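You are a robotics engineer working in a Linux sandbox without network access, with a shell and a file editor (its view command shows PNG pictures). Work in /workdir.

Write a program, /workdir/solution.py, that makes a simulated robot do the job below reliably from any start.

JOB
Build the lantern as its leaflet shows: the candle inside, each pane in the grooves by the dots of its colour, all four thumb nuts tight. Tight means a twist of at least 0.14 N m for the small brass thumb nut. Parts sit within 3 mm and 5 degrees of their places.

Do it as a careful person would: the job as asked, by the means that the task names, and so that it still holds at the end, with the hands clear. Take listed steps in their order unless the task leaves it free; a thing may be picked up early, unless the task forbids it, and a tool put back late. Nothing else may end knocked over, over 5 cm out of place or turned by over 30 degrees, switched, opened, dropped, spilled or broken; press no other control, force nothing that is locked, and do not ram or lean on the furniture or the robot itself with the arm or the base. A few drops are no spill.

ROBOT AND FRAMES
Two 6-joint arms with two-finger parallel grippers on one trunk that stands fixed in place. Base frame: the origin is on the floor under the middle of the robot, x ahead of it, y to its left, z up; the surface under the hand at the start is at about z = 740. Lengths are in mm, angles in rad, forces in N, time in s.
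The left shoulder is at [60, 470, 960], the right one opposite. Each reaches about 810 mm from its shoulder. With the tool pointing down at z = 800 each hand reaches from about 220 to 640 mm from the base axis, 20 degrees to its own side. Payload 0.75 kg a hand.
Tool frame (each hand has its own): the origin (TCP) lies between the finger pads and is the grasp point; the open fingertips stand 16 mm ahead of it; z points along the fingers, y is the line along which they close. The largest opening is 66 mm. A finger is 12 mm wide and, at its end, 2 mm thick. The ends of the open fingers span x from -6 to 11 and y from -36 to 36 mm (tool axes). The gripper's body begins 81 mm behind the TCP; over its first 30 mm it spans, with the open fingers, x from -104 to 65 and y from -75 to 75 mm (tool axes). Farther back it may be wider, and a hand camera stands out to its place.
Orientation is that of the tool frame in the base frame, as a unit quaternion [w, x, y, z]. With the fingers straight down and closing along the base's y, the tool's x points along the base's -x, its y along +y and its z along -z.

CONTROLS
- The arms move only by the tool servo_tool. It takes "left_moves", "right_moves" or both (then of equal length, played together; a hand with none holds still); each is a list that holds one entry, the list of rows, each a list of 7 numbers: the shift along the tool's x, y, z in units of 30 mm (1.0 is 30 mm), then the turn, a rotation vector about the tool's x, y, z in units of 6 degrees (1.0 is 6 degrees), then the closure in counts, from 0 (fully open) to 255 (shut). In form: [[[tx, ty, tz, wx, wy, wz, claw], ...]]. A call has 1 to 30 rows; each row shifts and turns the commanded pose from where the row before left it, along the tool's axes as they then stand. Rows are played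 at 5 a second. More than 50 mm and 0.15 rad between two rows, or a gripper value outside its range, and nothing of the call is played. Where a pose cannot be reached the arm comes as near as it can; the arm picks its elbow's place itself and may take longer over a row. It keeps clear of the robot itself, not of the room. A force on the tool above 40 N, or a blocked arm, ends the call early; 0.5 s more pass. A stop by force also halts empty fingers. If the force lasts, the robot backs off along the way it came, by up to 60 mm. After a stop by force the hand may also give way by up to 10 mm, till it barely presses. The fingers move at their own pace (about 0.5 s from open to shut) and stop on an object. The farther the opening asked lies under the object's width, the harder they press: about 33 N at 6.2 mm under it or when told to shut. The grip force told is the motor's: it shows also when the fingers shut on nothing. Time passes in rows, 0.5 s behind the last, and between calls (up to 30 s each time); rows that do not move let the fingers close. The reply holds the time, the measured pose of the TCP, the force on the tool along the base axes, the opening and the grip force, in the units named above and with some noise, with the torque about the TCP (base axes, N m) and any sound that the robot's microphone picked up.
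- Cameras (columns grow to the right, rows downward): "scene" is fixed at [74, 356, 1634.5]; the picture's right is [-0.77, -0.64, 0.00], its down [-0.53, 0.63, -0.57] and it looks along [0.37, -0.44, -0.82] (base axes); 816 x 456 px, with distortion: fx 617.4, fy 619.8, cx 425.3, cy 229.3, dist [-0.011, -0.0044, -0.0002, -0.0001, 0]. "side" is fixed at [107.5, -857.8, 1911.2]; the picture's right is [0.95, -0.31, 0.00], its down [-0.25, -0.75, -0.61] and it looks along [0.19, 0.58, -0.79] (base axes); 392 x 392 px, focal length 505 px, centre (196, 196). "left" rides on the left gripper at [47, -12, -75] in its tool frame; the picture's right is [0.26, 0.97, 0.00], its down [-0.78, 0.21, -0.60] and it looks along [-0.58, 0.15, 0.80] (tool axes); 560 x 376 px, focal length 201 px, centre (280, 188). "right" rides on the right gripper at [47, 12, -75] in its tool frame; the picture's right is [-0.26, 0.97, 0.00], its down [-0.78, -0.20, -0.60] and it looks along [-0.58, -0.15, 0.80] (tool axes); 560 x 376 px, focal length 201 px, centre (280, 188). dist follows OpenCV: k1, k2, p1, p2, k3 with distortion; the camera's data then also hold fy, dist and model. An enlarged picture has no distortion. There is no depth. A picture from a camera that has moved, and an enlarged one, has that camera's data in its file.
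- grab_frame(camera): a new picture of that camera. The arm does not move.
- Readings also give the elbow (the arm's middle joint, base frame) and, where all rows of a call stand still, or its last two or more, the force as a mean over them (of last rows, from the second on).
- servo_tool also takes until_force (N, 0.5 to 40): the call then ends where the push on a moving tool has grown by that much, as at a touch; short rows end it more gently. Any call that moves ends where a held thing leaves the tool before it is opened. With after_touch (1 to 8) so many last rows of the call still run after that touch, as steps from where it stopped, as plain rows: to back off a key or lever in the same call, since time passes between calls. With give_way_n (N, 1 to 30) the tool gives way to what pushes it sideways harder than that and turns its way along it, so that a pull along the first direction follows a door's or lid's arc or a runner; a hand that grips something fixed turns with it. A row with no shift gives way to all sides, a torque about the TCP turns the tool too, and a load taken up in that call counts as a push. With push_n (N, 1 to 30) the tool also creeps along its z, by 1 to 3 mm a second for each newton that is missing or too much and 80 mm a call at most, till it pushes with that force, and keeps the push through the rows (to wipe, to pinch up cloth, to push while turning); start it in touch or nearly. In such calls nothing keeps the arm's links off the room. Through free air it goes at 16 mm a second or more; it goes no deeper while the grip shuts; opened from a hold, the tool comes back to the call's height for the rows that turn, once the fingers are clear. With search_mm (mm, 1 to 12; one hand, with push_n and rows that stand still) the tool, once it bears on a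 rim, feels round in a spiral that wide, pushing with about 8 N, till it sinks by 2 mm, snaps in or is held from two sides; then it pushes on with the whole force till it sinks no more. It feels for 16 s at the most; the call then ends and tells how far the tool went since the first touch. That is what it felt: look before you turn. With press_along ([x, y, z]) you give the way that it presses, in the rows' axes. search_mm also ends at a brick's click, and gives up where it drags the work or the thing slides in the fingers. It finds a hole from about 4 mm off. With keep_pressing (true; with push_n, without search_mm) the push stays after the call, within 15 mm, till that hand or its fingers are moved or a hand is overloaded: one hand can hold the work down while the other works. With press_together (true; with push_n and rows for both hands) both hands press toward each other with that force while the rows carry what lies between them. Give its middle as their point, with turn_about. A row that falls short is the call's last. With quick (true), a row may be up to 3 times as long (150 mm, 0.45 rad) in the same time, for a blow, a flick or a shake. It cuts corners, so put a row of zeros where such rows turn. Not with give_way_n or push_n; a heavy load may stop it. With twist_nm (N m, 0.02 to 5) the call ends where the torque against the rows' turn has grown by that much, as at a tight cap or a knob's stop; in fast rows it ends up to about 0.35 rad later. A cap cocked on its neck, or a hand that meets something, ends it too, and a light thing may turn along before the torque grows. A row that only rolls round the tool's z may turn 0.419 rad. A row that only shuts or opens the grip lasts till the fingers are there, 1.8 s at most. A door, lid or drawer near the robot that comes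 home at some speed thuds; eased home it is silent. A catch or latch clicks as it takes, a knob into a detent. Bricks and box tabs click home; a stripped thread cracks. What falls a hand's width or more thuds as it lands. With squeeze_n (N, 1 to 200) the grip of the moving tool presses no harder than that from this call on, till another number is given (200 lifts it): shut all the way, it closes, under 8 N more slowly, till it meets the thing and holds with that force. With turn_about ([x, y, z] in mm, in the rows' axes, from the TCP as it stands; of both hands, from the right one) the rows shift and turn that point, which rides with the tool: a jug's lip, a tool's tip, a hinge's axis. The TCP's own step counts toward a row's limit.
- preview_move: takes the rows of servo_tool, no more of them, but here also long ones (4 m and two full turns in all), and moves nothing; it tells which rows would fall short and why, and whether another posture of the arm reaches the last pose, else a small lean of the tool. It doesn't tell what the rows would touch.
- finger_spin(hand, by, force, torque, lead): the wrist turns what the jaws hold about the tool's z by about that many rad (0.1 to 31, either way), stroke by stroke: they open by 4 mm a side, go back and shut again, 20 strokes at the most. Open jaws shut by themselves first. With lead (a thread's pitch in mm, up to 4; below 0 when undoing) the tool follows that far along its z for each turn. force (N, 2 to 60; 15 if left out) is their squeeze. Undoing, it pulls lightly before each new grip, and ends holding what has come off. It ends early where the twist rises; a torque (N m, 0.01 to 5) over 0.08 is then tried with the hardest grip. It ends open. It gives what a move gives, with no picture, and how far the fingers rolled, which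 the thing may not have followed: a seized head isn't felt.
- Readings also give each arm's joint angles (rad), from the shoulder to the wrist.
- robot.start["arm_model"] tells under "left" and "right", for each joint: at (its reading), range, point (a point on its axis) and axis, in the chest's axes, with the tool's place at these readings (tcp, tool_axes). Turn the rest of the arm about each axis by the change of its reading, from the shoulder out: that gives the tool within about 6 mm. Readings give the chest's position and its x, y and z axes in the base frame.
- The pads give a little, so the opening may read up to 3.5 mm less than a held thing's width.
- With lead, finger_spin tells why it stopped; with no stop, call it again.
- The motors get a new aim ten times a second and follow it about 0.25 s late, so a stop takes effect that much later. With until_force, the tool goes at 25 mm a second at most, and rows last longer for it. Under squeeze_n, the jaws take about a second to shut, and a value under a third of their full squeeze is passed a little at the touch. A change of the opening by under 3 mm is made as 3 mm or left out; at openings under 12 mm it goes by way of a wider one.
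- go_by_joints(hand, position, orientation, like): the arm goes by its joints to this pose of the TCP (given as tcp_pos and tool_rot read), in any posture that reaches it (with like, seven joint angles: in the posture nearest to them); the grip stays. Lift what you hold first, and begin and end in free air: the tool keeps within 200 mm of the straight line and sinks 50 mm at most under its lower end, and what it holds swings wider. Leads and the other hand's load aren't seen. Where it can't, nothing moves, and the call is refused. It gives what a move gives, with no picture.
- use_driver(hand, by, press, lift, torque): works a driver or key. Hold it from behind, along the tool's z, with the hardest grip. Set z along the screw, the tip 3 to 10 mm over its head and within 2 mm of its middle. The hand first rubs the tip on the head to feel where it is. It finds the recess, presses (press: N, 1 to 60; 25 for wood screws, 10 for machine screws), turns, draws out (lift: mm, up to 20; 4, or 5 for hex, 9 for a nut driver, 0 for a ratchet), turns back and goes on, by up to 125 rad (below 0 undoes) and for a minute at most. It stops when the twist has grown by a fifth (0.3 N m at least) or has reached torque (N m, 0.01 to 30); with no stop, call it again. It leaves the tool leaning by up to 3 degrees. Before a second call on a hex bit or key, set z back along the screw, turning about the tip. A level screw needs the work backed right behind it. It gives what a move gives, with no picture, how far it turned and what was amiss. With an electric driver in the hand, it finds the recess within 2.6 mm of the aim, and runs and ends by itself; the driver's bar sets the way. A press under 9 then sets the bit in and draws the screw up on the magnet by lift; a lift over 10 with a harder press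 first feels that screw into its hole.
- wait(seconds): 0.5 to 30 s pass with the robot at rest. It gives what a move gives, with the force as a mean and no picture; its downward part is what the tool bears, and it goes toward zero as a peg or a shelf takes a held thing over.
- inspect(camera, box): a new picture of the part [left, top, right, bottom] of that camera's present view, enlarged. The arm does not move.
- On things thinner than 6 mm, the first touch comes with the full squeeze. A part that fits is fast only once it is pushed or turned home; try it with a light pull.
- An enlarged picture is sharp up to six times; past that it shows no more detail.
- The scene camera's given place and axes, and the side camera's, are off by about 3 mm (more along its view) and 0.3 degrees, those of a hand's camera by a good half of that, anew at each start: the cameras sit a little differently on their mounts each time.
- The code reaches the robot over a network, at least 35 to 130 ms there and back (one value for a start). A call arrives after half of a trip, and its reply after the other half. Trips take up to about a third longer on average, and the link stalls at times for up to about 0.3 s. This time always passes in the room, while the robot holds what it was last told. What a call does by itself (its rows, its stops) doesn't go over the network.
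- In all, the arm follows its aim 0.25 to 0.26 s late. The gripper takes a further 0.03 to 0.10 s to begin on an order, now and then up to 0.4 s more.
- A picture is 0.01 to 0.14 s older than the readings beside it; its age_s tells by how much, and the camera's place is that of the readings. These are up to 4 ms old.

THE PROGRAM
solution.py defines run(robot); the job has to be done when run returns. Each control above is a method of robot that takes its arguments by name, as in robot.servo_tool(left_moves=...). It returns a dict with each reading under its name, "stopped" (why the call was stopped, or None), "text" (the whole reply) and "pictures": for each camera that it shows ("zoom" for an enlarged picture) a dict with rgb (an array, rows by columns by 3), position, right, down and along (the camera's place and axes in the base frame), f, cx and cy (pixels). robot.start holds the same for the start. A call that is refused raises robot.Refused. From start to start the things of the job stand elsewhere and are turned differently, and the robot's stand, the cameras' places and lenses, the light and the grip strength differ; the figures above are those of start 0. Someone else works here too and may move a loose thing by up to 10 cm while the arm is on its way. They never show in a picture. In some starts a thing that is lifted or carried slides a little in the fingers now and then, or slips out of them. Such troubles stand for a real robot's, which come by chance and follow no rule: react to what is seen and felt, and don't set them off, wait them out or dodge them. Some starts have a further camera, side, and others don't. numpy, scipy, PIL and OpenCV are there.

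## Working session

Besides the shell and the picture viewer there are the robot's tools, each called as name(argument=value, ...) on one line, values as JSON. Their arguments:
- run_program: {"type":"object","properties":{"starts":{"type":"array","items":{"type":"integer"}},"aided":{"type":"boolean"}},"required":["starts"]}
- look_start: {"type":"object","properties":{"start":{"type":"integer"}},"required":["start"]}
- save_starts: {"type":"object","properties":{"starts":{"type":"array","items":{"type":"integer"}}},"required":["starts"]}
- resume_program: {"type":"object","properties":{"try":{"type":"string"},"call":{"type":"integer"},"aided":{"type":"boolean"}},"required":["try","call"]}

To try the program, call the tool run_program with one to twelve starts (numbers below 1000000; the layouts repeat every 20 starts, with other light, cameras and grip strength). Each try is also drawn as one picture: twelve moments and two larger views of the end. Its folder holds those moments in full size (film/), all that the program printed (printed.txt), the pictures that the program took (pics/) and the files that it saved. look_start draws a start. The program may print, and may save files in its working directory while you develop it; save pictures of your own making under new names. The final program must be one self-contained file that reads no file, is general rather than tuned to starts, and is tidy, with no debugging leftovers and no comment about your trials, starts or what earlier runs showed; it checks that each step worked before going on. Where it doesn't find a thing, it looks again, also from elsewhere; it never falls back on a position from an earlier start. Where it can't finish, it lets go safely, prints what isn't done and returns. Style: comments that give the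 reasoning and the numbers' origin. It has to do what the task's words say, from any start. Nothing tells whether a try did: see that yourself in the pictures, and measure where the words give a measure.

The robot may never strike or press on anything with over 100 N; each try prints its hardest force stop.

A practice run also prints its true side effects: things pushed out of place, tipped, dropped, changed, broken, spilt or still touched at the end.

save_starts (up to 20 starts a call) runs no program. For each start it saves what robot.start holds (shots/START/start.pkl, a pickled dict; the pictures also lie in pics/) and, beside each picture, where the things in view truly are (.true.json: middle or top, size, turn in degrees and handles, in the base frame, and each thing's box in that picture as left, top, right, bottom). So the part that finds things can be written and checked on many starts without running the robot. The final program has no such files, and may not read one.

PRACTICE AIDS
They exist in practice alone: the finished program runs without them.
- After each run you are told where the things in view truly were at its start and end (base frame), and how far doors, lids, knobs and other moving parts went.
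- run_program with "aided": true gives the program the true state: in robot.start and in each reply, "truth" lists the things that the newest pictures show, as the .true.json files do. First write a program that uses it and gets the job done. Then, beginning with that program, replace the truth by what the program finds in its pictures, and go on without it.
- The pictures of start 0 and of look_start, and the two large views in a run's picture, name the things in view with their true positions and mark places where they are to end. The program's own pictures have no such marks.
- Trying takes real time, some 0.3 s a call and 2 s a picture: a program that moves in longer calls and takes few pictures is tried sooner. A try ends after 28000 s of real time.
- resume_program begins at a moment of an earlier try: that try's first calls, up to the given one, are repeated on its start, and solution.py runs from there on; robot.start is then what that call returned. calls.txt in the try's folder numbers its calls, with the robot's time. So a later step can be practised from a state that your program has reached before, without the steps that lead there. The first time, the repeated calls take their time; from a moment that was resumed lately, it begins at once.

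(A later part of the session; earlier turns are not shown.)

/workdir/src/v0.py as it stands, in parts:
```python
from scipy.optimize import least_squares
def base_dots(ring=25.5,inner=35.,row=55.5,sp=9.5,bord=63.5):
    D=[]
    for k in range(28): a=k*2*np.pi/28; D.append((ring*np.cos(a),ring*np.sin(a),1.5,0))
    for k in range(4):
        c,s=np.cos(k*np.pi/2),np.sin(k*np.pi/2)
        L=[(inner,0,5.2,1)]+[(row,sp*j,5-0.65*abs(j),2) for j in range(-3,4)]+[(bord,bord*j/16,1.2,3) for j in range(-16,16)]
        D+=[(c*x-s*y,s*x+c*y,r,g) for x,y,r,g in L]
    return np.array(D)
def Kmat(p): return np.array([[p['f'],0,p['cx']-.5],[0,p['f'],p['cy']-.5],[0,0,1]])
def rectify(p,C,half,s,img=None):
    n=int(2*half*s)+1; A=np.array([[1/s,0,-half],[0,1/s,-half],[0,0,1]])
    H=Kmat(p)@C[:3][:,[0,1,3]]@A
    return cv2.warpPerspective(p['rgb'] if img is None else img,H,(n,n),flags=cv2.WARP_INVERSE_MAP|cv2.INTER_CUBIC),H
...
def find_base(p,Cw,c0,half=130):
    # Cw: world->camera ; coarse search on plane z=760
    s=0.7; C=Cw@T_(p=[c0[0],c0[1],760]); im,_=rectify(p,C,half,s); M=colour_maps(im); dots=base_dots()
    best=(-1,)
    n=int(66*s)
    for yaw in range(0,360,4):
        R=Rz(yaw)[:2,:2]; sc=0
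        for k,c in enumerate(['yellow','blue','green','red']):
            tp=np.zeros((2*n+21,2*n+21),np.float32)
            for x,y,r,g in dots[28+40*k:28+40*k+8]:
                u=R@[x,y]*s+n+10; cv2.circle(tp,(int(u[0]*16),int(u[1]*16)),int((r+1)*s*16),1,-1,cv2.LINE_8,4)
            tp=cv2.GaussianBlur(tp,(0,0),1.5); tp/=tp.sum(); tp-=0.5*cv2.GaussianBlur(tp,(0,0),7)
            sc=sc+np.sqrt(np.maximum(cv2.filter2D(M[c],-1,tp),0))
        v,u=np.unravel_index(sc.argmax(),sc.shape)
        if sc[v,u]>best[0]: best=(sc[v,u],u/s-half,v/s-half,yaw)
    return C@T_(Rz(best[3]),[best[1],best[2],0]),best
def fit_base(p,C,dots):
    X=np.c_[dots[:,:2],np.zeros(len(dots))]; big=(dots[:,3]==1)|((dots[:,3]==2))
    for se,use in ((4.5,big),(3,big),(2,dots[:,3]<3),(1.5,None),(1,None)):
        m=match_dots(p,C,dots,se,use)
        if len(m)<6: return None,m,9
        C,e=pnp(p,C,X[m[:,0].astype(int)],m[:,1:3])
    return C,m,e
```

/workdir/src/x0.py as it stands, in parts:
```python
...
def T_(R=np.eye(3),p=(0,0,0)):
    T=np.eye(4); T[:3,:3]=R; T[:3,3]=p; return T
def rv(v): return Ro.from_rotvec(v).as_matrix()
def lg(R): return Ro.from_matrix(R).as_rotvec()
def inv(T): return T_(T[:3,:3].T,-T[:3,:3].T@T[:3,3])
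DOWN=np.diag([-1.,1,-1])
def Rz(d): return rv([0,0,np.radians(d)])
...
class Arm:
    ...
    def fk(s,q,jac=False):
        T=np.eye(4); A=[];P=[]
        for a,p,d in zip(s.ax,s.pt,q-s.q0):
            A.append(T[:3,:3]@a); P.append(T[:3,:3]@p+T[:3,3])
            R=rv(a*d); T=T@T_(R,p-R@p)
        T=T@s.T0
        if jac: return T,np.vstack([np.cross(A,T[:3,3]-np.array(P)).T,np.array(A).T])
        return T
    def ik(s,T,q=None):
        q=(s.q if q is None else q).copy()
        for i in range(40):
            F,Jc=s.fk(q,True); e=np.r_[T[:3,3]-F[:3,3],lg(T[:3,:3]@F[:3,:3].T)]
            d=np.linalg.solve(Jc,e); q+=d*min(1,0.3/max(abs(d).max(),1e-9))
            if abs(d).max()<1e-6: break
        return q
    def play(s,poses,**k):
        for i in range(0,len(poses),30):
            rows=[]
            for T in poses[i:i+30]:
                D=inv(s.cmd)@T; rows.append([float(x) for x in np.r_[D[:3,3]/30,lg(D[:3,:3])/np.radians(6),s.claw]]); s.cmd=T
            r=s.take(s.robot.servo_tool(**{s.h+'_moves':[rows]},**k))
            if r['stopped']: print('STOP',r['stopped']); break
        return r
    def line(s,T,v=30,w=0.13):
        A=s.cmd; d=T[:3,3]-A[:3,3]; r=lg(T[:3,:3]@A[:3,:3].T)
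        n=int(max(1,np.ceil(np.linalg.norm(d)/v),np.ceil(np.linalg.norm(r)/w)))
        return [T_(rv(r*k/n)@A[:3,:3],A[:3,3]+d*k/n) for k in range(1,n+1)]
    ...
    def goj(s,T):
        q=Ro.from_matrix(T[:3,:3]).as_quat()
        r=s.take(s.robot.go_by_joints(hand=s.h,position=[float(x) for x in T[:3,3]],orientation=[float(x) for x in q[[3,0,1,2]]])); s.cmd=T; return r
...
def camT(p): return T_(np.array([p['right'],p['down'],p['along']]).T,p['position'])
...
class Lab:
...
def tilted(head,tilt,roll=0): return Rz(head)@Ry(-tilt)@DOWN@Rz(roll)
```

run_program(starts=[5], aided=true)

```text
start 5: the program ran to its end; ended at 277 s after 133 calls; force stops 0; side effects: none; picture: runs/006_start5/film.png
truly, at the start (base frame, mm): weighted lantern base middle [456.0, -96.0, 812.0], turned 19.0 degrees; grooved post middle [532.0, -357.0, 800.0], turned -86.0 degrees; grooved post middle [536.0, -408.0, 800.0], turned -86.0 degrees; grooved post middle [540.0, -460.0, 800.0], turned -86.0 degrees; grooved post middle [544.0, -512.0, 800.0], turned -86.0 degrees; red pane middle [492.0, 174.0, 798.0], turned 12.0 degrees; yellow pane middle [481.0, 222.0, 798.0], turned 12.0 degrees; blue pane middle [513.0, 76.0, 798.0], turned 12.0 degrees; green pane middle [503.0, 125.0, 798.0], turned 12.0 degrees; battery candle middle [385.0, 40.0, 761.0], turned 106.0 degrees; lantern roof middle [397.0, -457.0, 759.0], turned -85.0 degrees; small brass thumb nut middle [368.0, -288.0, 748.0], turned -172.0 degrees; small brass thumb nut middle [525.0, -233.0, 748.0], turned 176.0 degrees; small brass thumb nut middle [478.0, -230.0, 748.0], turned 169.0 degrees; small brass thumb nut middle [569.0, -270.0, 748.0], turned 93.0 degrees; pane holder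 middle [497.0, 149.0, 753.0], turned -78.0 degrees
truly, at the end (base frame, mm): weighted lantern base middle [417.0, -167.0, 812.0], turned 0.0 degrees; grooved post middle [532.0, -357.0, 800.0], turned -86.0 degrees; grooved post middle [536.0, -408.0, 800.0], turned -86.0 degrees; grooved post middle [540.0, -460.0, 800.0], turned -86.0 degrees; grooved post middle [544.0, -512.0, 800.0], turned -86.0 degrees; red pane middle [492.0, 174.0, 798.0], turned 12.0 degrees; yellow pane middle [481.0, 222.0, 798.0], turned 12.0 degrees; blue pane middle [513.0, 76.0, 798.0], turned 12.0 degrees; green pane middle [503.0, 125.0, 798.0], turned 12.0 degrees; battery candle middle [385.0, 40.0, 761.0], turned 106.0 degrees; lantern roof middle [397.0, -457.0, 759.0], turned -85.0 degrees; small brass thumb nut middle [368.0, -288.0, 748.0], turned -172.0 degrees; small brass thumb nut middle [525.0, -233.0, 748.0], turned 176.0 degrees; small brass thumb nut middle [475.0, -243.0, 748.0], turned -178.0 degrees; small brass thumb nut middle [569.0, -270.0, 748.0], turned 93.0 degrees; large brass thumb nut middle [330.0, 405.0, 749.0], turned 90.0 degrees
true [ 421.52 -154.52  919.62] [-2.7  -2.4   3.74] [ 426.55 -156.38  925.  ]
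true [ 425.9  -157.92  922.29] [-0.65 -0.5  -0.15] [ 426.55 -156.38  925.  ]
true [ 426.01 -156.19  926.28] [ 0.11  0.14 -0.32] [ 426.55 -156.38  820.  ]
true [ 425.93 -154.08  825.01] [0.84 0.68 0.91] [ 426.55 -156.38  820.  ]
4.4 33.2 [1.11, 0.55, 5.48]
[ 0.5   4.77 -2.59  0.39 -0.07 -0.15] [13.6, 13.2, 5.0] [-0.13, 0.11, 0.09]
[ 1.6   5.57 -2.79  0.5  -0.03 -0.15] [13.6, 14.4, 6.4] [-0.14, 0.16, 0.03]
[ 3.2   7.07 -2.89  0.43 -0.18 -0.05] [13.3, 14.1, 4.4] [-0.15, 0.14, 0.04]
[ 2.4   6.67 -2.89  0.43 -0.18 -0.05] [13.1, 13.0, 4.6] [-0.19, 0.15, 0.09]
[ 2.6   6.07 -3.19  0.29 -0.11 -0.04] [13.7, 12.9, 4.1] [-0.15, 0.17, 0.05]
```

```bash
cd /workdir
python3 - <<'E'
s=open('src/v0.py').read()
a=s.index('def base_dots'); b=s.index('def Kmat')
s=s[:a]+'''def border(h,rc,n,ph):
    st=2*(h-rc); q=st+np.pi*rc/2; out=[]
    for i in range(n):
        t=(ph+i*4*q/n)%(4*q); k=int(t//q); t-=k*q
        if t<st: xy=np.array([h,t-st/2])
        else: a=(t-st)/rc; xy=h-rc+rc*np.array([np.cos(a),np.sin(a)])
        out.append(Rz(90*k)[:2,:2]@xy)
    return np.array(out)
def base_dots(ring=25.66,inner=35.2,row=55.85,sp=9.54,bord=63.2,rc=2.,ph=0.,n=124):
    D=[]
    for k in range(28): a=k*2*np.pi/28; D.append((ring*np.cos(a),ring*np.sin(a),1.5,0))
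    for k in range(4):
        c,s=np.cos(k*np.pi/2),np.sin(k*np.pi/2)
        L=[(inner,0,5.2,1)]+[(row,sp*j,5-0.65*abs(j),2) for j in range(-3,4)]
        D+=[(c*x-s*y,s*x+c*y,r,g) for x,y,r,g in L]
    D+=[(x,y,1.2,3) for x,y in border(bord,rc,n,ph)]
    return np.array(D)
'''+s[b:]
s=s.replace('dots[28+40*k:28+40*k+8]','dots[28+8*k:28+8*k+8]')
open('src/v0.py','w').write(s)
E
cat > a1.py <<'E'
exec(open('src/x0.py').read()); exec(open('src/v0.py').read())
D=pickle.load(open('runs/006_start5/log.pkl','rb')); log=[e for e in D['log'] if e['tag']=='base']
dots=base_dots()[:60]; ok=[]
for e in log:
    C=find_base(e['pic'],inv(camT(e['pic'])),[456,-96])[0]; C,m,er=fit_base(e['pic'],C,dots)
    if C is not None and len(m)>30: e['C']=C; ok.append(e)
print(len(ok),len(log))
acc=np.median([rectify(e['pic'],e['C'],72,7)[0] for e in ok],0)
g=cv2.GaussianBlur(acc.max(2),(0,0),4); mx=(g==cv2.dilate(g,np.ones((15,15))))&(g>70)
v,u=np.nonzero(mx); P=np.c_[u,v]/7-72; P=P[(abs(P).max(1)>61.5)&(abs(P).max(1)<64.2)]
print(len(P))
best=[]
for n in range(121,128):
  for ph in np.arange(0,4,.5):
    def f(x):
        b=border(x[0],x[1],n,x[2]); d=P[:,None]-b[None]; return d[np.arange(len(P)),np.linalg.norm(d,axis=2).argmin(1)].ravel()
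    r=least_squares(f,[63.2,2.5,ph],loss='soft_l1',f_scale=.2,max_nfev=15); best.append((r.cost,n,r.x))
for b in sorted(best,key=lambda b:b[0])[:3]: print(b)
pickle.dump(ok,open('cal5.pkl','wb'))
cv2.imwrite('v/a.png',(255*(acc[:,:,::-1]/255.)**0.6).astype(np.uint8))
E
time python3 a1.py
```

```text
42 56
125
(np.float64(0.864012353616947), 125, array([63.44,  3.38, -0.28]))
(np.float64(0.8640123536169755), 125, array([63.44,  3.38,  7.75]))
(np.float64(0.8640123536170019), 125, array([63.44,  3.38, 19.79]))
real	0m59.596s
user	0m59.688s
sys	0m1.058s
```

```bash
cd /workdir; sed -i 's/bord=63.2,rc=2.,ph=0.,n=124/bord=63.44,rc=3.38,ph=-0.28,n=125/' src/v0.py; cat > a1.py <<'E'
exec(open('src/x0.py').read()); exec(open('src/v0.py').read())
log=pickle.load(open('cal5.pkl','rb'))
par=np.array([25.66,35.2,55.85,9.54,63.44,3.38,-.28])
for it in range(2):
    dots=base_dots(*par)
    for e in log:
        C,m,er=fit_base(e['pic'],e['C'],dots); e['C']=C; e['m']=m
    def f(x,sub):
        d=base_dots(x[0],x[1],x[2],x[3],63.44,x[4],x[5]); X=np.c_[d[:,:2],np.zeros(len(d))]; r=[]
        for k,e in enumerate(sub):
            C=e['C']@T_(rv(x[9+6*k:12+6*k]),x[6+6*k:9+6*k]); h=(X[e['m'][:,0].astype(int)]@C[:3,:3].T+C[:3,3])@Kmat(e['pic']).T
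            r.append((h[:,:2]/h[:,2:]-e['m'][:,1:3]).ravel())
        return np.concatenate(r)
    sub=log[::4]
    r=least_squares(f,np.r_[par[[0,1,2,3,5,6]],np.zeros(6*len(sub))],loss='soft_l1',f_scale=.2,args=(sub,),max_nfev=8); par[[0,1,2,3,5,6]]=r.x[:6]; print(np.round(par,3).tolist(),np.median(abs(r.fun)),[len(e['m']) for e in log])
pickle.dump(log,open('cal5.pkl','wb'))
E
time python3 a1.py
cat > a2.py <<'E'
exec(open('src/x0.py').read()); exec(open('src/v0.py').read())
import sys
class Rb: pass
rb=Rb(); rb.start=pickle.load(open('runs/006_start5/log.pkl','rb'))['start']
log=pickle.load(open('cal5.pkl','rb'))
def grav(A,q):
    # rough gravity torque (Nm) from point masses
    T=np.eye(4); ax=[];P=[]
    for a,p,d in zip(A.ax,A.pt,q-A.q0):
        ax.append(T[:3,:3]@a); P.append(T[:3,:3]@p+T[:3,3]); R=rv(a*d); T=T@T_(R,p-R@p)
    T=T@A.T0; ms=[(1,0.8,(P[1]+P[2])/2),(2,0.7,(P[2]+P[3])/2),(3,0.4,P[4]),(5,0.7,T[:3,3]-120*T[:3,2])]
    return np.array([sum(np.cross(c-P[j],[0,0,-9.8e-3*m])@ax[j] for l,m,c in ms if l>=j) for j in range(6)])
for h in ('left','right'):
    A=Arm(rb,h); es=[e for e in log if e['h']==h]
    mount=inv(es[0]['T'])@camT(es[0]['pic']); 
    ms=np.array([inv(e['T'])@camT(e['pic']) for e in es]); mount=T_(Ro.from_matrix(ms[:,:3,:3]).mean().as_matrix(),ms[:,:3,3].mean(0)); print(h,len(es),mount[:3,3],np.round(mount[:3,:3].T,4).tolist())
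    for e in es:
        e['qq']=A.ik(camT(e['pic'])@inv(mount),e['q']); e['g']=grav(A,e['qq']); e['dq']=A.ik(e['cmd'],e['q'])-e['qq']
    print('q mismatch',np.array([e['qq']-e['q'] for e in es]).std(0)*1000)
    for name,act in (('offs',[1,0,0,0]),('+flex',[1,1,0,0]),('+sign',[1,1,1,0]),('+dir',[1,1,1,1])):
        def f(x):
            r=[]
            for e in es:
                q=e['qq']+x[:6]+act[1]*x[6:12]*e['g']+act[2]*x[12:18]*np.tanh(e['g']/0.05)+act[3]*x[30:36]*np.tanh(e['dq']/0.005)
                C=e['C'].copy(); C[:3,3]*=1+x[28]
                Tt=T_(Rz(19+x[27]),x[24:27]+[456,-96,760])@inv(C)@inv(mount@T_(rv(x[18:21]),x[21:24]))
                F=A.fk(q); r.append(np.r_[Tt[:3,3]-F[:3,3],np.degrees(lg(Tt[:3,:3]@F[:3,:3].T))*5])
            return np.r_[np.ravel(r),x[:6]/.1,x[6:12]/.05,x[12:18]/.03,x[18:21]/.004,x[21:24]/2,x[24:26]/.3,x[26]/10,x[27]/.3,x[28]/.03,x[29],x[30:36]/.03]
        r=least_squares(f,np.zeros(36),x_scale='jac'); x=r.x; res=r.fun[:6*len(es)].reshape(-1,6)/[1,1,1,5,5,5]
        print(name,'rms',res.std(0),'\n  off',np.degrees(x[:6]),'flex',np.degrees(x[6:12]),'sign',np.degrees(x[12:18]),'dir',np.degrees(x[30:36]),'\n  mount',np.degrees(x[18:21]),x[21:24],'base',x[24:28],'scale%',x[28]*100)
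    print('lag vs grav',[np.round(np.polyfit([e['g'][j] for e in es],[-e['dq'][j]*1000 for e in es],1),1).tolist() for j in (1,2,3,4)],'g range',np.array([e['g'] for e in es]).min(0),np.array([e['g'] for e in es]).max(0))
E
python3 a2.py
```

```text
[25.697, 35.251, 55.917, 9.56, 63.44, 3.125, -0.081] 0.07100716780989558 [133, 119, 98, 112, 110, 115, 111, 145, 110, 94, 119, 134, 139, 113, 130, 87, 114, 134, 137, 145, 132, 127, 128, 144, 142, 135, 176, 137, 156, 139, 145, 125, 139, 142, 144, 138, 174, 147, 136, 144, 148, 119]
[25.697, 35.239, 55.926, 9.562, 63.44, 3.114, -0.073] 0.07027485413804868 [132, 118, 98, 111, 110, 116, 111, 145, 110, 94, 118, 133, 139, 114, 129, 87, 114, 133, 138, 143, 131, 127, 128, 144, 142, 136, 176, 137, 156, 139, 146, 125, 140, 141, 144, 138, 174, 147, 138, 142, 147, 118]
left 18 [ 47.03 -12.66 -75.62] [[0.2571, 0.9664, 0.0006], [-0.7751, 0.2066, -0.5971], [-0.5772, 0.1531, 0.8022]]
q mismatch [0.72 0.75 0.92 0.9  0.85 0.89]
offs rms [0.34 0.96 0.74 0.04 0.04 0.04] 
  off [ 0.02  0.55 -0.04 -1.82  1.61  1.05] flex [ 0. -0. -0. -0. -0.  0.] sign [ 0.  0. -0.  0. -0.  0.] dir [0. 0. 0. 0. 0. 0.] 
  mount [0.28 0.09 0.06] [ 0.29 -0.94  2.63] base [-0.32  0.37 -3.68  0.59] scale% 0.002365899584578671
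+flex rms [0.28 0.95 0.38 0.07 0.04 0.03] 
  off [ 0.02  1.03  0.81 -1.82  1.58  1.07] flex [ 0.   -0.05 -0.24  0.12  0.44  0.  ] sign [-0. -0. -0.  0.  0.  0.] dir [0. 0. 0. 0. 0. 0.] 
  mount [0.24 0.09 0.06] [ 0.22 -1.36  3.12] base [-0.26  0.28 -4.36  0.62] scale% -0.12225670028181658
+sign rms [0.28 0.94 0.38 0.08 0.04 0.03] 
  off [ 0.02  0.94  0.7  -1.82  1.62  1.08] flex [ 0.   -0.05 -0.23  0.1   0.63  0.  ] sign [ 0.    0.08  0.06  0.01 -0.07  0.  ] dir [0. 0. 0. 0. 0. 0.] 
  mount [0.24 0.09 0.06] [ 0.22 -1.34  3.11] base [-0.26  0.28 -4.36  0.62] scale% -0.115813520330374
+dir rms [0.27 0.9  0.41 0.08 0.04 0.03] 
  off [ 0.01  0.92  0.57 -1.83  1.61  1.08] flex [-0.   -0.04 -0.18  0.09  0.27 -0.  ] sign [ 0.    0.08  0.05  0.01 -0.03 -0.  ] dir [-0.01  0.03  0.06 -0.01 -0.02  0.02] 
  mount [0.24 0.09 0.06] [ 0.23 -1.21  2.86] base [-0.25  0.26 -4.43  0.62] scale% -0.06220344773616139
lag vs grav [[-7.4, 76.9], [29.6, -107.0], [24.4, -2.4], [24.3, -4.5]] g range [ 0.    4.9   3.68 -0.28  0.    0.  ] [0.   9.42 4.1  0.31 0.24 0.  ]
right 24 [ 46.97  12.12 -75.29] [[-0.2558, 0.9667, 0.0007], [-0.7759, -0.2049, -0.5966], [-0.5766, -0.1531, 0.8025]]
q mismatch [0.97 0.87 1.4  0.99 1.2  1.15]
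offs rms [0.23 0.26 0.38 0.05 0.05 0.04] 
  off [ 2.23  0.18 -0.29 -4.76 -0.67 -0.72] flex [ 0.  0.  0. -0. -0.  0.] sign [-0.  0. -0. -0. -0. -0.] dir [0. 0. 0. 0. 0. 0.] 
  mount [-0.06 -0.09 -0.08] [ 0.92 -0.65 -1.32] base [0.24 0.11 2.54 0.84] scale% -1.2010809817606198
+flex rms [0.2  0.2  0.3  0.04 0.04 0.02] 
  off [ 2.23  0.02 -0.16 -4.77 -0.63 -0.73] flex [ 0.    0.02 -0.03  0.3  -0.16  0.  ] sign [ 0. -0.  0. -0. -0. -0.] dir [0. 0. 0. 0. 0. 0.] 
  mount [-0.06 -0.09 -0.08] [ 0.91 -0.43 -1.78] base [0.17 0.04 2.74 0.84] scale% -1.0451377238304072
+sign rms [0.2  0.22 0.3  0.04 0.04 0.02] 
  off [ 2.23  0.02 -0.12 -4.77 -0.64 -0.73] flex [-0.    0.02 -0.03  0.36 -0.33  0.  ] sign [-0.    0.   -0.01 -0.01  0.05  0.01] dir [0. 0. 0. 0. 0. 0.] 
  mount [-0.06 -0.09 -0.08] [ 0.9  -0.44 -1.77] base [0.17 0.04 2.7  0.84] scale% -1.0439524250290941
+dir rms [0.18 0.23 0.3  0.04 0.04 0.02] 
  off [ 2.23  0.01 -0.27 -4.77 -0.62 -0.72] flex [-0.    0.02  0.01  0.35 -0.43  0.  ] sign [ 0.    0.   -0.02 -0.02  0.05  0.01] dir [ 0.01 -0.01 -0.01 -0.01 -0.03  0.01] 
  mount [-0.06 -0.09 -0.08] [ 0.91 -0.52 -1.59] base [0.17 0.04 2.7  0.84] scale% -1.0908430886335645
lag vs grav [[-4.1, 32.2], [17.4, -63.6], [33.8, 0.6], [-111.8, 22.2]] g range [ 0.    1.03  3.43 -0.27 -0.01 -0.  ] [0.   8.45 4.14 0.24 0.3  0.  ]
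real	0m17.132s
user	0m18.481s
sys	0m0.584s
```

```bash
cd /workdir
sed -i 's/def base_dots(.*/def base_dots(ring=25.5,inner=35.,row=55.5,sp=9.5,bord=63.,rc=3.,ph=0.,n=125):/' src/v0.py
cat > a2.py <<'E'
exec(open('src/x0.py').read()); exec(open('src/v0.py').read())
class Rb: pass
rb=Rb(); rb.start=pickle.load(open('runs/006_start5/log.pkl','rb'))['start']
log=pickle.load(open('cal5.pkl','rb')); dots=base_dots()
for e in log: e['C'],e['m'],er=fit_base(e['pic'],e['C'],dots)
pickle.dump(log,open('cal5.pkl','wb'))
for h in ('left','right'):
    A=Arm(rb,h); es=[e for e in log if e['h']==h]; pt0=A.pt.copy(); T00=A.T0.copy()
    print(h,'links',np.linalg.norm(np.diff(np.vstack([A.pt,A.T0[:3,3]]),axis=0),axis=1))
    ms=np.array([inv(e['T'])@camT(e['pic']) for e in es]); mount=T_(Ro.from_matrix(ms[:,:3,:3]).mean().as_matrix(),ms[:,:3,3].mean(0))
    for e in es: e['qq']=A.ik(camT(e['pic'])@inv(mount),e['q'])
    u1=pt0[2]-pt0[1]; u1/=np.linalg.norm(u1); u2=pt0[4]-pt0[2]; u2/=np.linalg.norm(u2)
    for name,act in (('shift',[0,0,0]),('+tilt',[1,0,0]),('+len',[0,1,0]),('+flex',[0,0,1]),('all',[1,1,1])):
        def f(x):
            r=[]; A.pt=pt0.copy(); A.T0=T00.copy(); A.pt[2:]+=u1*x[18]*act[1]; A.pt[3:]+=u2*x[19]*act[1]; A.T0[:3,3]+=(u1*x[18]+u2*x[19])*act[1]
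            for e in es:
                q=e['qq']+x[:6]; q[1]+=act[2]*x[20]*(np.linalg.norm(e['T'][:2,3]-pt0[0,:2])-450)/450;  q[2]+=act[2]*x[21]*(np.linalg.norm(e['T'][:2,3]-pt0[0,:2])-450)/450
                Tt=T_(Rz(19+x[15]),[456,-96,760])@inv(e['C'])@inv(mount@T_(rv(x[6:9]),x[9:12]))
                F=T_(p=pt0[0]+x[12:15])@T_(rv([act[0]*x[16],act[0]*x[17],0]))@T_(p=-pt0[0])@A.fk(q); r.append(np.r_[Tt[:3,3]-F[:3,3],np.degrees(lg(Tt[:3,:3]@F[:3,:3].T))*5])
            return np.r_[np.ravel(r),x[:6]/.3,x[6:9]/.01,x[9:12]/6,x[12:15]/30,x[15]/1,x[16:18]/.1,x[18:20]/20,x[20:22]/.1]
        r=least_squares(f,np.zeros(22),x_scale='jac'); x=r.x; res=r.fun[:6*len(es)].reshape(-1,6)/[1,1,1,5,5,5]
        print(name,'rms',res.std(0),'off',np.degrees(x[:6]),'mount',np.degrees(x[6:9]),x[9:12],'shift',x[12:16],'tilt',np.degrees(x[16:18]),'len',x[18:20],'flex',np.degrees(x[20:22]))
# rod tips
def ray(e,X): 
    h=Kmat(e['pic'])@(e['C']@np.r_[X,1])[:3]; return h[:2]/h[2]
tiles=[]
for e in log:
    for sx,sy in ((1,1),(-1,-1),(1,-1),(-1,1)):
        X=[47*sx,47*sy,122]; u,v=ray(e,X); d=np.linalg.norm((e['C']@np.r_[X,1])[:3])
        if 30<u<530 and 30<v<346 and d/e['pic']['f']<0.42 and len(tiles)<12:
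            t=cv2.resize(e['pic']['rgb'][int(v)-30:int(v)+30,int(u)-30:int(u)+30,::-1],None,fx=4,fy=4,interpolation=cv2.INTER_CUBIC)
            for z in (112,117,122,127):
                a=(ray(e,[47*sx,47*sy,z])-[int(u)-30,int(v)-30]+.5)*4; cv2.circle(t,(int(a[0]),int(a[1])),2,(255,0,0) if z!=122 else (0,0,255),-1)
            tiles.append(t)
cv2.imwrite('v/a.png',np.vstack([np.hstack(tiles[:6]),np.hstack(tiles[6:12])]))
E
python3 a2.py
```

```text
left links [ 48.   305.82 200.01 100.03 104.81  95.01]
shift rms [0.15 0.18 0.14 0.03 0.05 0.02] off [ 0.69 -0.16  0.65 -1.83  1.71  1.21] mount [0.27 0.11 0.08] [ 0.38 -0.37  1.99] shift [ 9.52 -0.52 -1.3   0.1 ] tilt [0. 0.] len [0. 0.] flex [0. 0.]
+tilt rms [0.17 0.18 0.14 0.03 0.03 0.02] off [ 0.69 -0.34  0.64 -1.84  1.74  1.2 ] mount [0.23 0.11 0.08] [ 0.38 -0.38  1.93] shift [ 9.45 -0.44 -1.28  0.1 ] tilt [0.16 0.09] len [0. 0.] flex [0. 0.]
+len rms [0.15 0.18 0.13 0.03 0.05 0.02] off [ 0.7  -0.17  0.65 -1.83  1.72  1.21] mount [0.27 0.11 0.08] [ 0.38 -0.56  2.27] shift [ 9.29 -0.11 -1.16  0.1 ] tilt [0. 0.] len [0.24 0.26] flex [0. 0.]
+flex rms [0.15 0.17 0.14 0.03 0.05 0.02] off [ 0.69 -0.13  0.62 -1.83  1.71  1.21] mount [0.27 0.11 0.08] [ 0.38 -0.45  2.12] shift [ 9.4  -0.32 -1.    0.1 ] tilt [-0.  0.] len [-0. -0.] flex [ 0.06 -0.14]
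all rms [0.15 0.18 0.14 0.03 0.03 0.02] off [ 0.7  -0.3   0.62 -1.84  1.74  1.21] mount [0.23 0.11 0.08] [ 0.37 -0.61  2.25] shift [ 9.19  0.07 -0.67  0.1 ] tilt [0.17 0.09] len [-0.    0.25] flex [ 0.08 -0.17]
right links [ 48.1  305.82 199.97 100.03 104.71  95.  ]
shift rms [0.12 0.15 0.25 0.05 0.04 0.02] off [ 1.39  0.35 -0.57 -4.76 -0.6  -0.8 ] mount [-0.04 -0.09 -0.07] [ 0.85 -0.   -2.53] shift [-6.75  4.41 -2.73  0.08] tilt [0. 0.] len [0. 0.] flex [0. 0.]
+tilt rms [0.12 0.12 0.15 0.05 0.04 0.02] off [ 1.42  0.26 -0.59 -4.69 -0.59 -0.77] mount [-0.05 -0.06 -0.05] [ 0.87 -0.07 -2.56] shift [-6.44  3.97 -2.68  0.07] tilt [-0.16  0.  ] len [0. 0.] flex [0. 0.]
+len rms [0.13 0.15 0.25 0.05 0.04 0.02] off [ 1.39  0.36 -0.59 -4.76 -0.6  -0.8 ] mount [-0.04 -0.09 -0.07] [ 0.85  0.08 -2.68] shift [-6.59  4.57 -2.91  0.08] tilt [ 0. -0.] len [-0.03 -0.25] flex [0. 0.]
+flex rms [0.12 0.15 0.26 0.03 0.03 0.02] off [ 1.39  0.26 -0.46 -4.76 -0.61 -0.81] mount [-0.03 -0.09 -0.07] [ 0.84  0.25 -2.91] shift [-6.33  4.84 -3.27  0.08] tilt [-0.  0.] len [ 0. -0.] flex [0.12 0.14]
all rms [0.11 0.12 0.18 0.03 0.03 0.02] off [ 1.42  0.2  -0.47 -4.69 -0.6  -0.78] mount [-0.04 -0.06 -0.06] [ 0.86  0.03 -2.66] shift [-6.26  4.19 -2.75  0.07] tilt [-0.13 -0.02] len [-0.07  0.33] flex [0.2  0.04]Traceback (most recent call last):
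  File "/workdir/a2.py", line 35, in <module>
    cv2.imwrite('v/a.png',np.vstack([np.hstack(tiles[:6]),np.hstack(tiles[6:12])]))
                                     ~~~~~~~~~^^^^^^^^^^^
    return _nx.concatenate(arrs, 1, dtype=dtype, casting=casting)
           ~~~~~~~~~~~~~~~^^^^^^^^^^^^^^^^^^^^^^^^^^^^^^^^^^^^^^^
ValueError: need at least one array to concatenate
```

View /workdir/v/a.png

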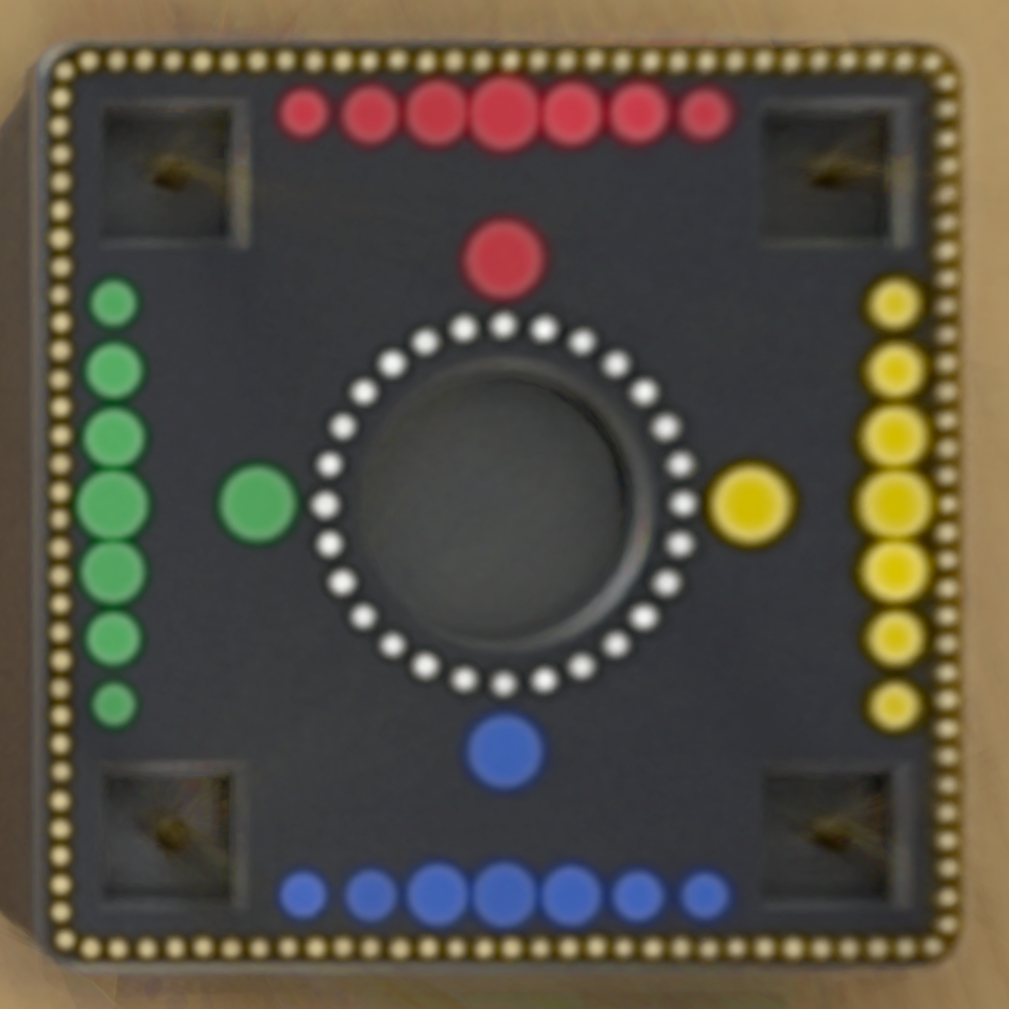

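```bash
cd /workdir
python3 -c "import matplotlib; print(matplotlib.__version__)"; cat > src/e3.py <<'E'
def run(robot):
    lab=Lab(robot); R,L=lab.R,lab.L; out=[]
    L.goj(T_(DOWN,[330,400,1050])); T=T_(tilted(40,0),[400,-170,980]); R.goj(T); q0=R.ik(T)
    def rec(tag,d):
        r=R.r; out.append((tag,d.copy(),R.ik(R.T)-q0,r['right_ft_force'],r['right_ft_torque'],R.q-q0))
    sg=np.array([0.7,1.2,-1.2,1,1,1]); a=0
    seq=list(np.arange(0,-.04,-.004))+list(np.arange(-.04,.03,.002))+list(np.arange(.03,-.04,-.002))
    for a in seq:
        d=sg*a+[0,-0.015,-0.01,0,0,0]; R.play([R.fk(q0+d)]); rec('ramp',d)
    d0=np.array([0,-0.015,-0.01,0,0,0])
    for s in (1,-1,1):
      for a in np.arange(0.006,0.04,0.003):
        d=sg*a*s+d0; R.play([R.fk(q0+d),R.fk(q0+d0)]); rec('pulse',d)
    pickle.dump(out,open('id.pkl','wb'))
E
cat src/x0.py src/e3.py > solution.py
```

```text
Traceback (most recent call last):
  File "<string>", line 1, in <module>
    import matplotlib; print(matplotlib.__version__)
    ^^^^^^^^^^^^^^^^^
ModuleNotFoundError: No module named 'matplotlib'
```

run_program(starts=[5])

```text
start 5: the program ran to its end; ended at 104 s after 118 calls; force stops 0; side effects: none; picture: runs/007_start5/film.png
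truly, at the start (base frame, mm): weighted lantern base middle [456.0, -96.0, 812.0], turned 19.0 degrees; grooved post middle [532.0, -357.0, 800.0], turned -86.0 degrees; grooved post middle [536.0, -408.0, 800.0], turned -86.0 degrees; grooved post middle [540.0, -460.0, 800.0], turned -86.0 degrees; grooved post middle [544.0, -512.0, 800.0], turned -86.0 degrees; red pane middle [492.0, 174.0, 798.0], turned 12.0 degrees; yellow pane middle [481.0, 222.0, 798.0], turned 12.0 degrees; blue pane middle [513.0, 76.0, 798.0], turned 12.0 degrees; green pane middle [503.0, 125.0, 798.0], turned 12.0 degrees; battery candle middle [385.0, 40.0, 761.0], turned 106.0 degrees; lantern roof middle [397.0, -457.0, 759.0], turned -85.0 degrees; small brass thumb nut middle [368.0, -288.0, 748.0], turned -172.0 degrees; small brass thumb nut middle [525.0, -233.0, 748.0], turned 176.0 degrees; small brass thumb nut middle [478.0, -230.0, 748.0], turned 169.0 degrees; small brass thumb nut middle [569.0, -270.0, 748.0], turned 93.0 degrees; pane holder middle [497.0, 149.0, 753.0], turned -78.0 degrees
truly, at the end (base frame, mm): weighted lantern base middle [456.0, -96.0, 812.0], turned 19.0 degrees; grooved post middle [532.0, -357.0, 800.0], turned -86.0 degrees; grooved post middle [536.0, -408.0, 800.0], turned -86.0 degrees; grooved post middle [540.0, -460.0, 800.0], turned -86.0 degrees; grooved post middle [544.0, -512.0, 800.0], turned -86.0 degrees; red pane middle [492.0, 174.0, 798.0], turned 12.0 degrees; yellow pane middle [481.0, 222.0, 798.0], turned 12.0 degrees; blue pane middle [513.0, 76.0, 798.0], turned 12.0 degrees; green pane middle [503.0, 125.0, 798.0], turned 12.0 degrees; battery candle middle [385.0, 40.0, 761.0], turned 106.0 degrees; lantern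 roof middle [397.0, -457.0, 759.0], turned -85.0 degrees; small brass thumb nut middle [368.0, -288.0, 748.0], turned -172.0 degrees; small brass thumb nut middle [525.0, -233.0, 748.0], turned 176.0 degrees; small brass thumb nut middle [478.0, -230.0, 748.0], turned 169.0 degrees; small brass thumb nut middle [569.0, -270.0, 748.0], turned 93.0 degrees; large brass thumb nut middle [330.0, 405.0, 749.0], turned 90.0 degrees
```

```bash
cd /workdir; cat > plot.py <<'E'
import numpy as np, cv2
def plot(series,w=520,h=300,title=''):
    im=np.full((h,w,3),255,np.uint8); X=np.concatenate([s[0] for s in series]); Y=np.concatenate([s[1] for s in series])
    x0,x1,y0,y1=X.min(),X.max(),Y.min(),Y.max()
    m=lambda x,y:(int(35+(x-x0)/(x1-x0+1e-9)*(w-45)),int(h-20-(y-y0)/(y1-y0+1e-9)*(h-35)))
    st=10**np.floor(np.log10(y1-y0+1e-9)); st=st if (y1-y0)/st>3 else st/2
    for y in np.arange(np.ceil(y0/st)*st,y1,st):
        cv2.line(im,m(x0,y),m(x1,y),(220,220,220)); cv2.putText(im,'%g'%round(y,4),(0,m(x0,y)[1]+4),0,.35,(0,0,0))
    cv2.putText(im,'%s  x:%.3g..%.3g'%(title,x0,x1),(40,h-5),0,.4,(0,0,0))
    for (x,y),c in zip(series,[(200,0,0),(0,0,220),(0,150,0),(150,0,150),(0,150,200),(0,0,0)]):
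        P=[m(a,b) for a,b in zip(x,y)]
        cv2.polylines(im,[np.int32(P)],False,c); [cv2.circle(im,p,1,c,-1) for p in P]
    return im
E
cat > a1.py <<'E'
from plot import *; import pickle,glob
o=pickle.load(open(sorted(glob.glob('runs/*/id.pkl'))[-1],'rb'))
c=np.array([x[1] for x in o])*1000; m=np.array([x[2] for x in o])*1000; t=np.arange(len(o))
ims=[plot([(t,c[:,j]),(t,m[:,j])],title='J%d'%(j+1)) for j in range(6)]
cv2.imwrite('v/a.png',np.vstack([np.hstack(ims[:3]),np.hstack(ims[3:])]))
E
python3 a1.py
```

```text
(no output)
```

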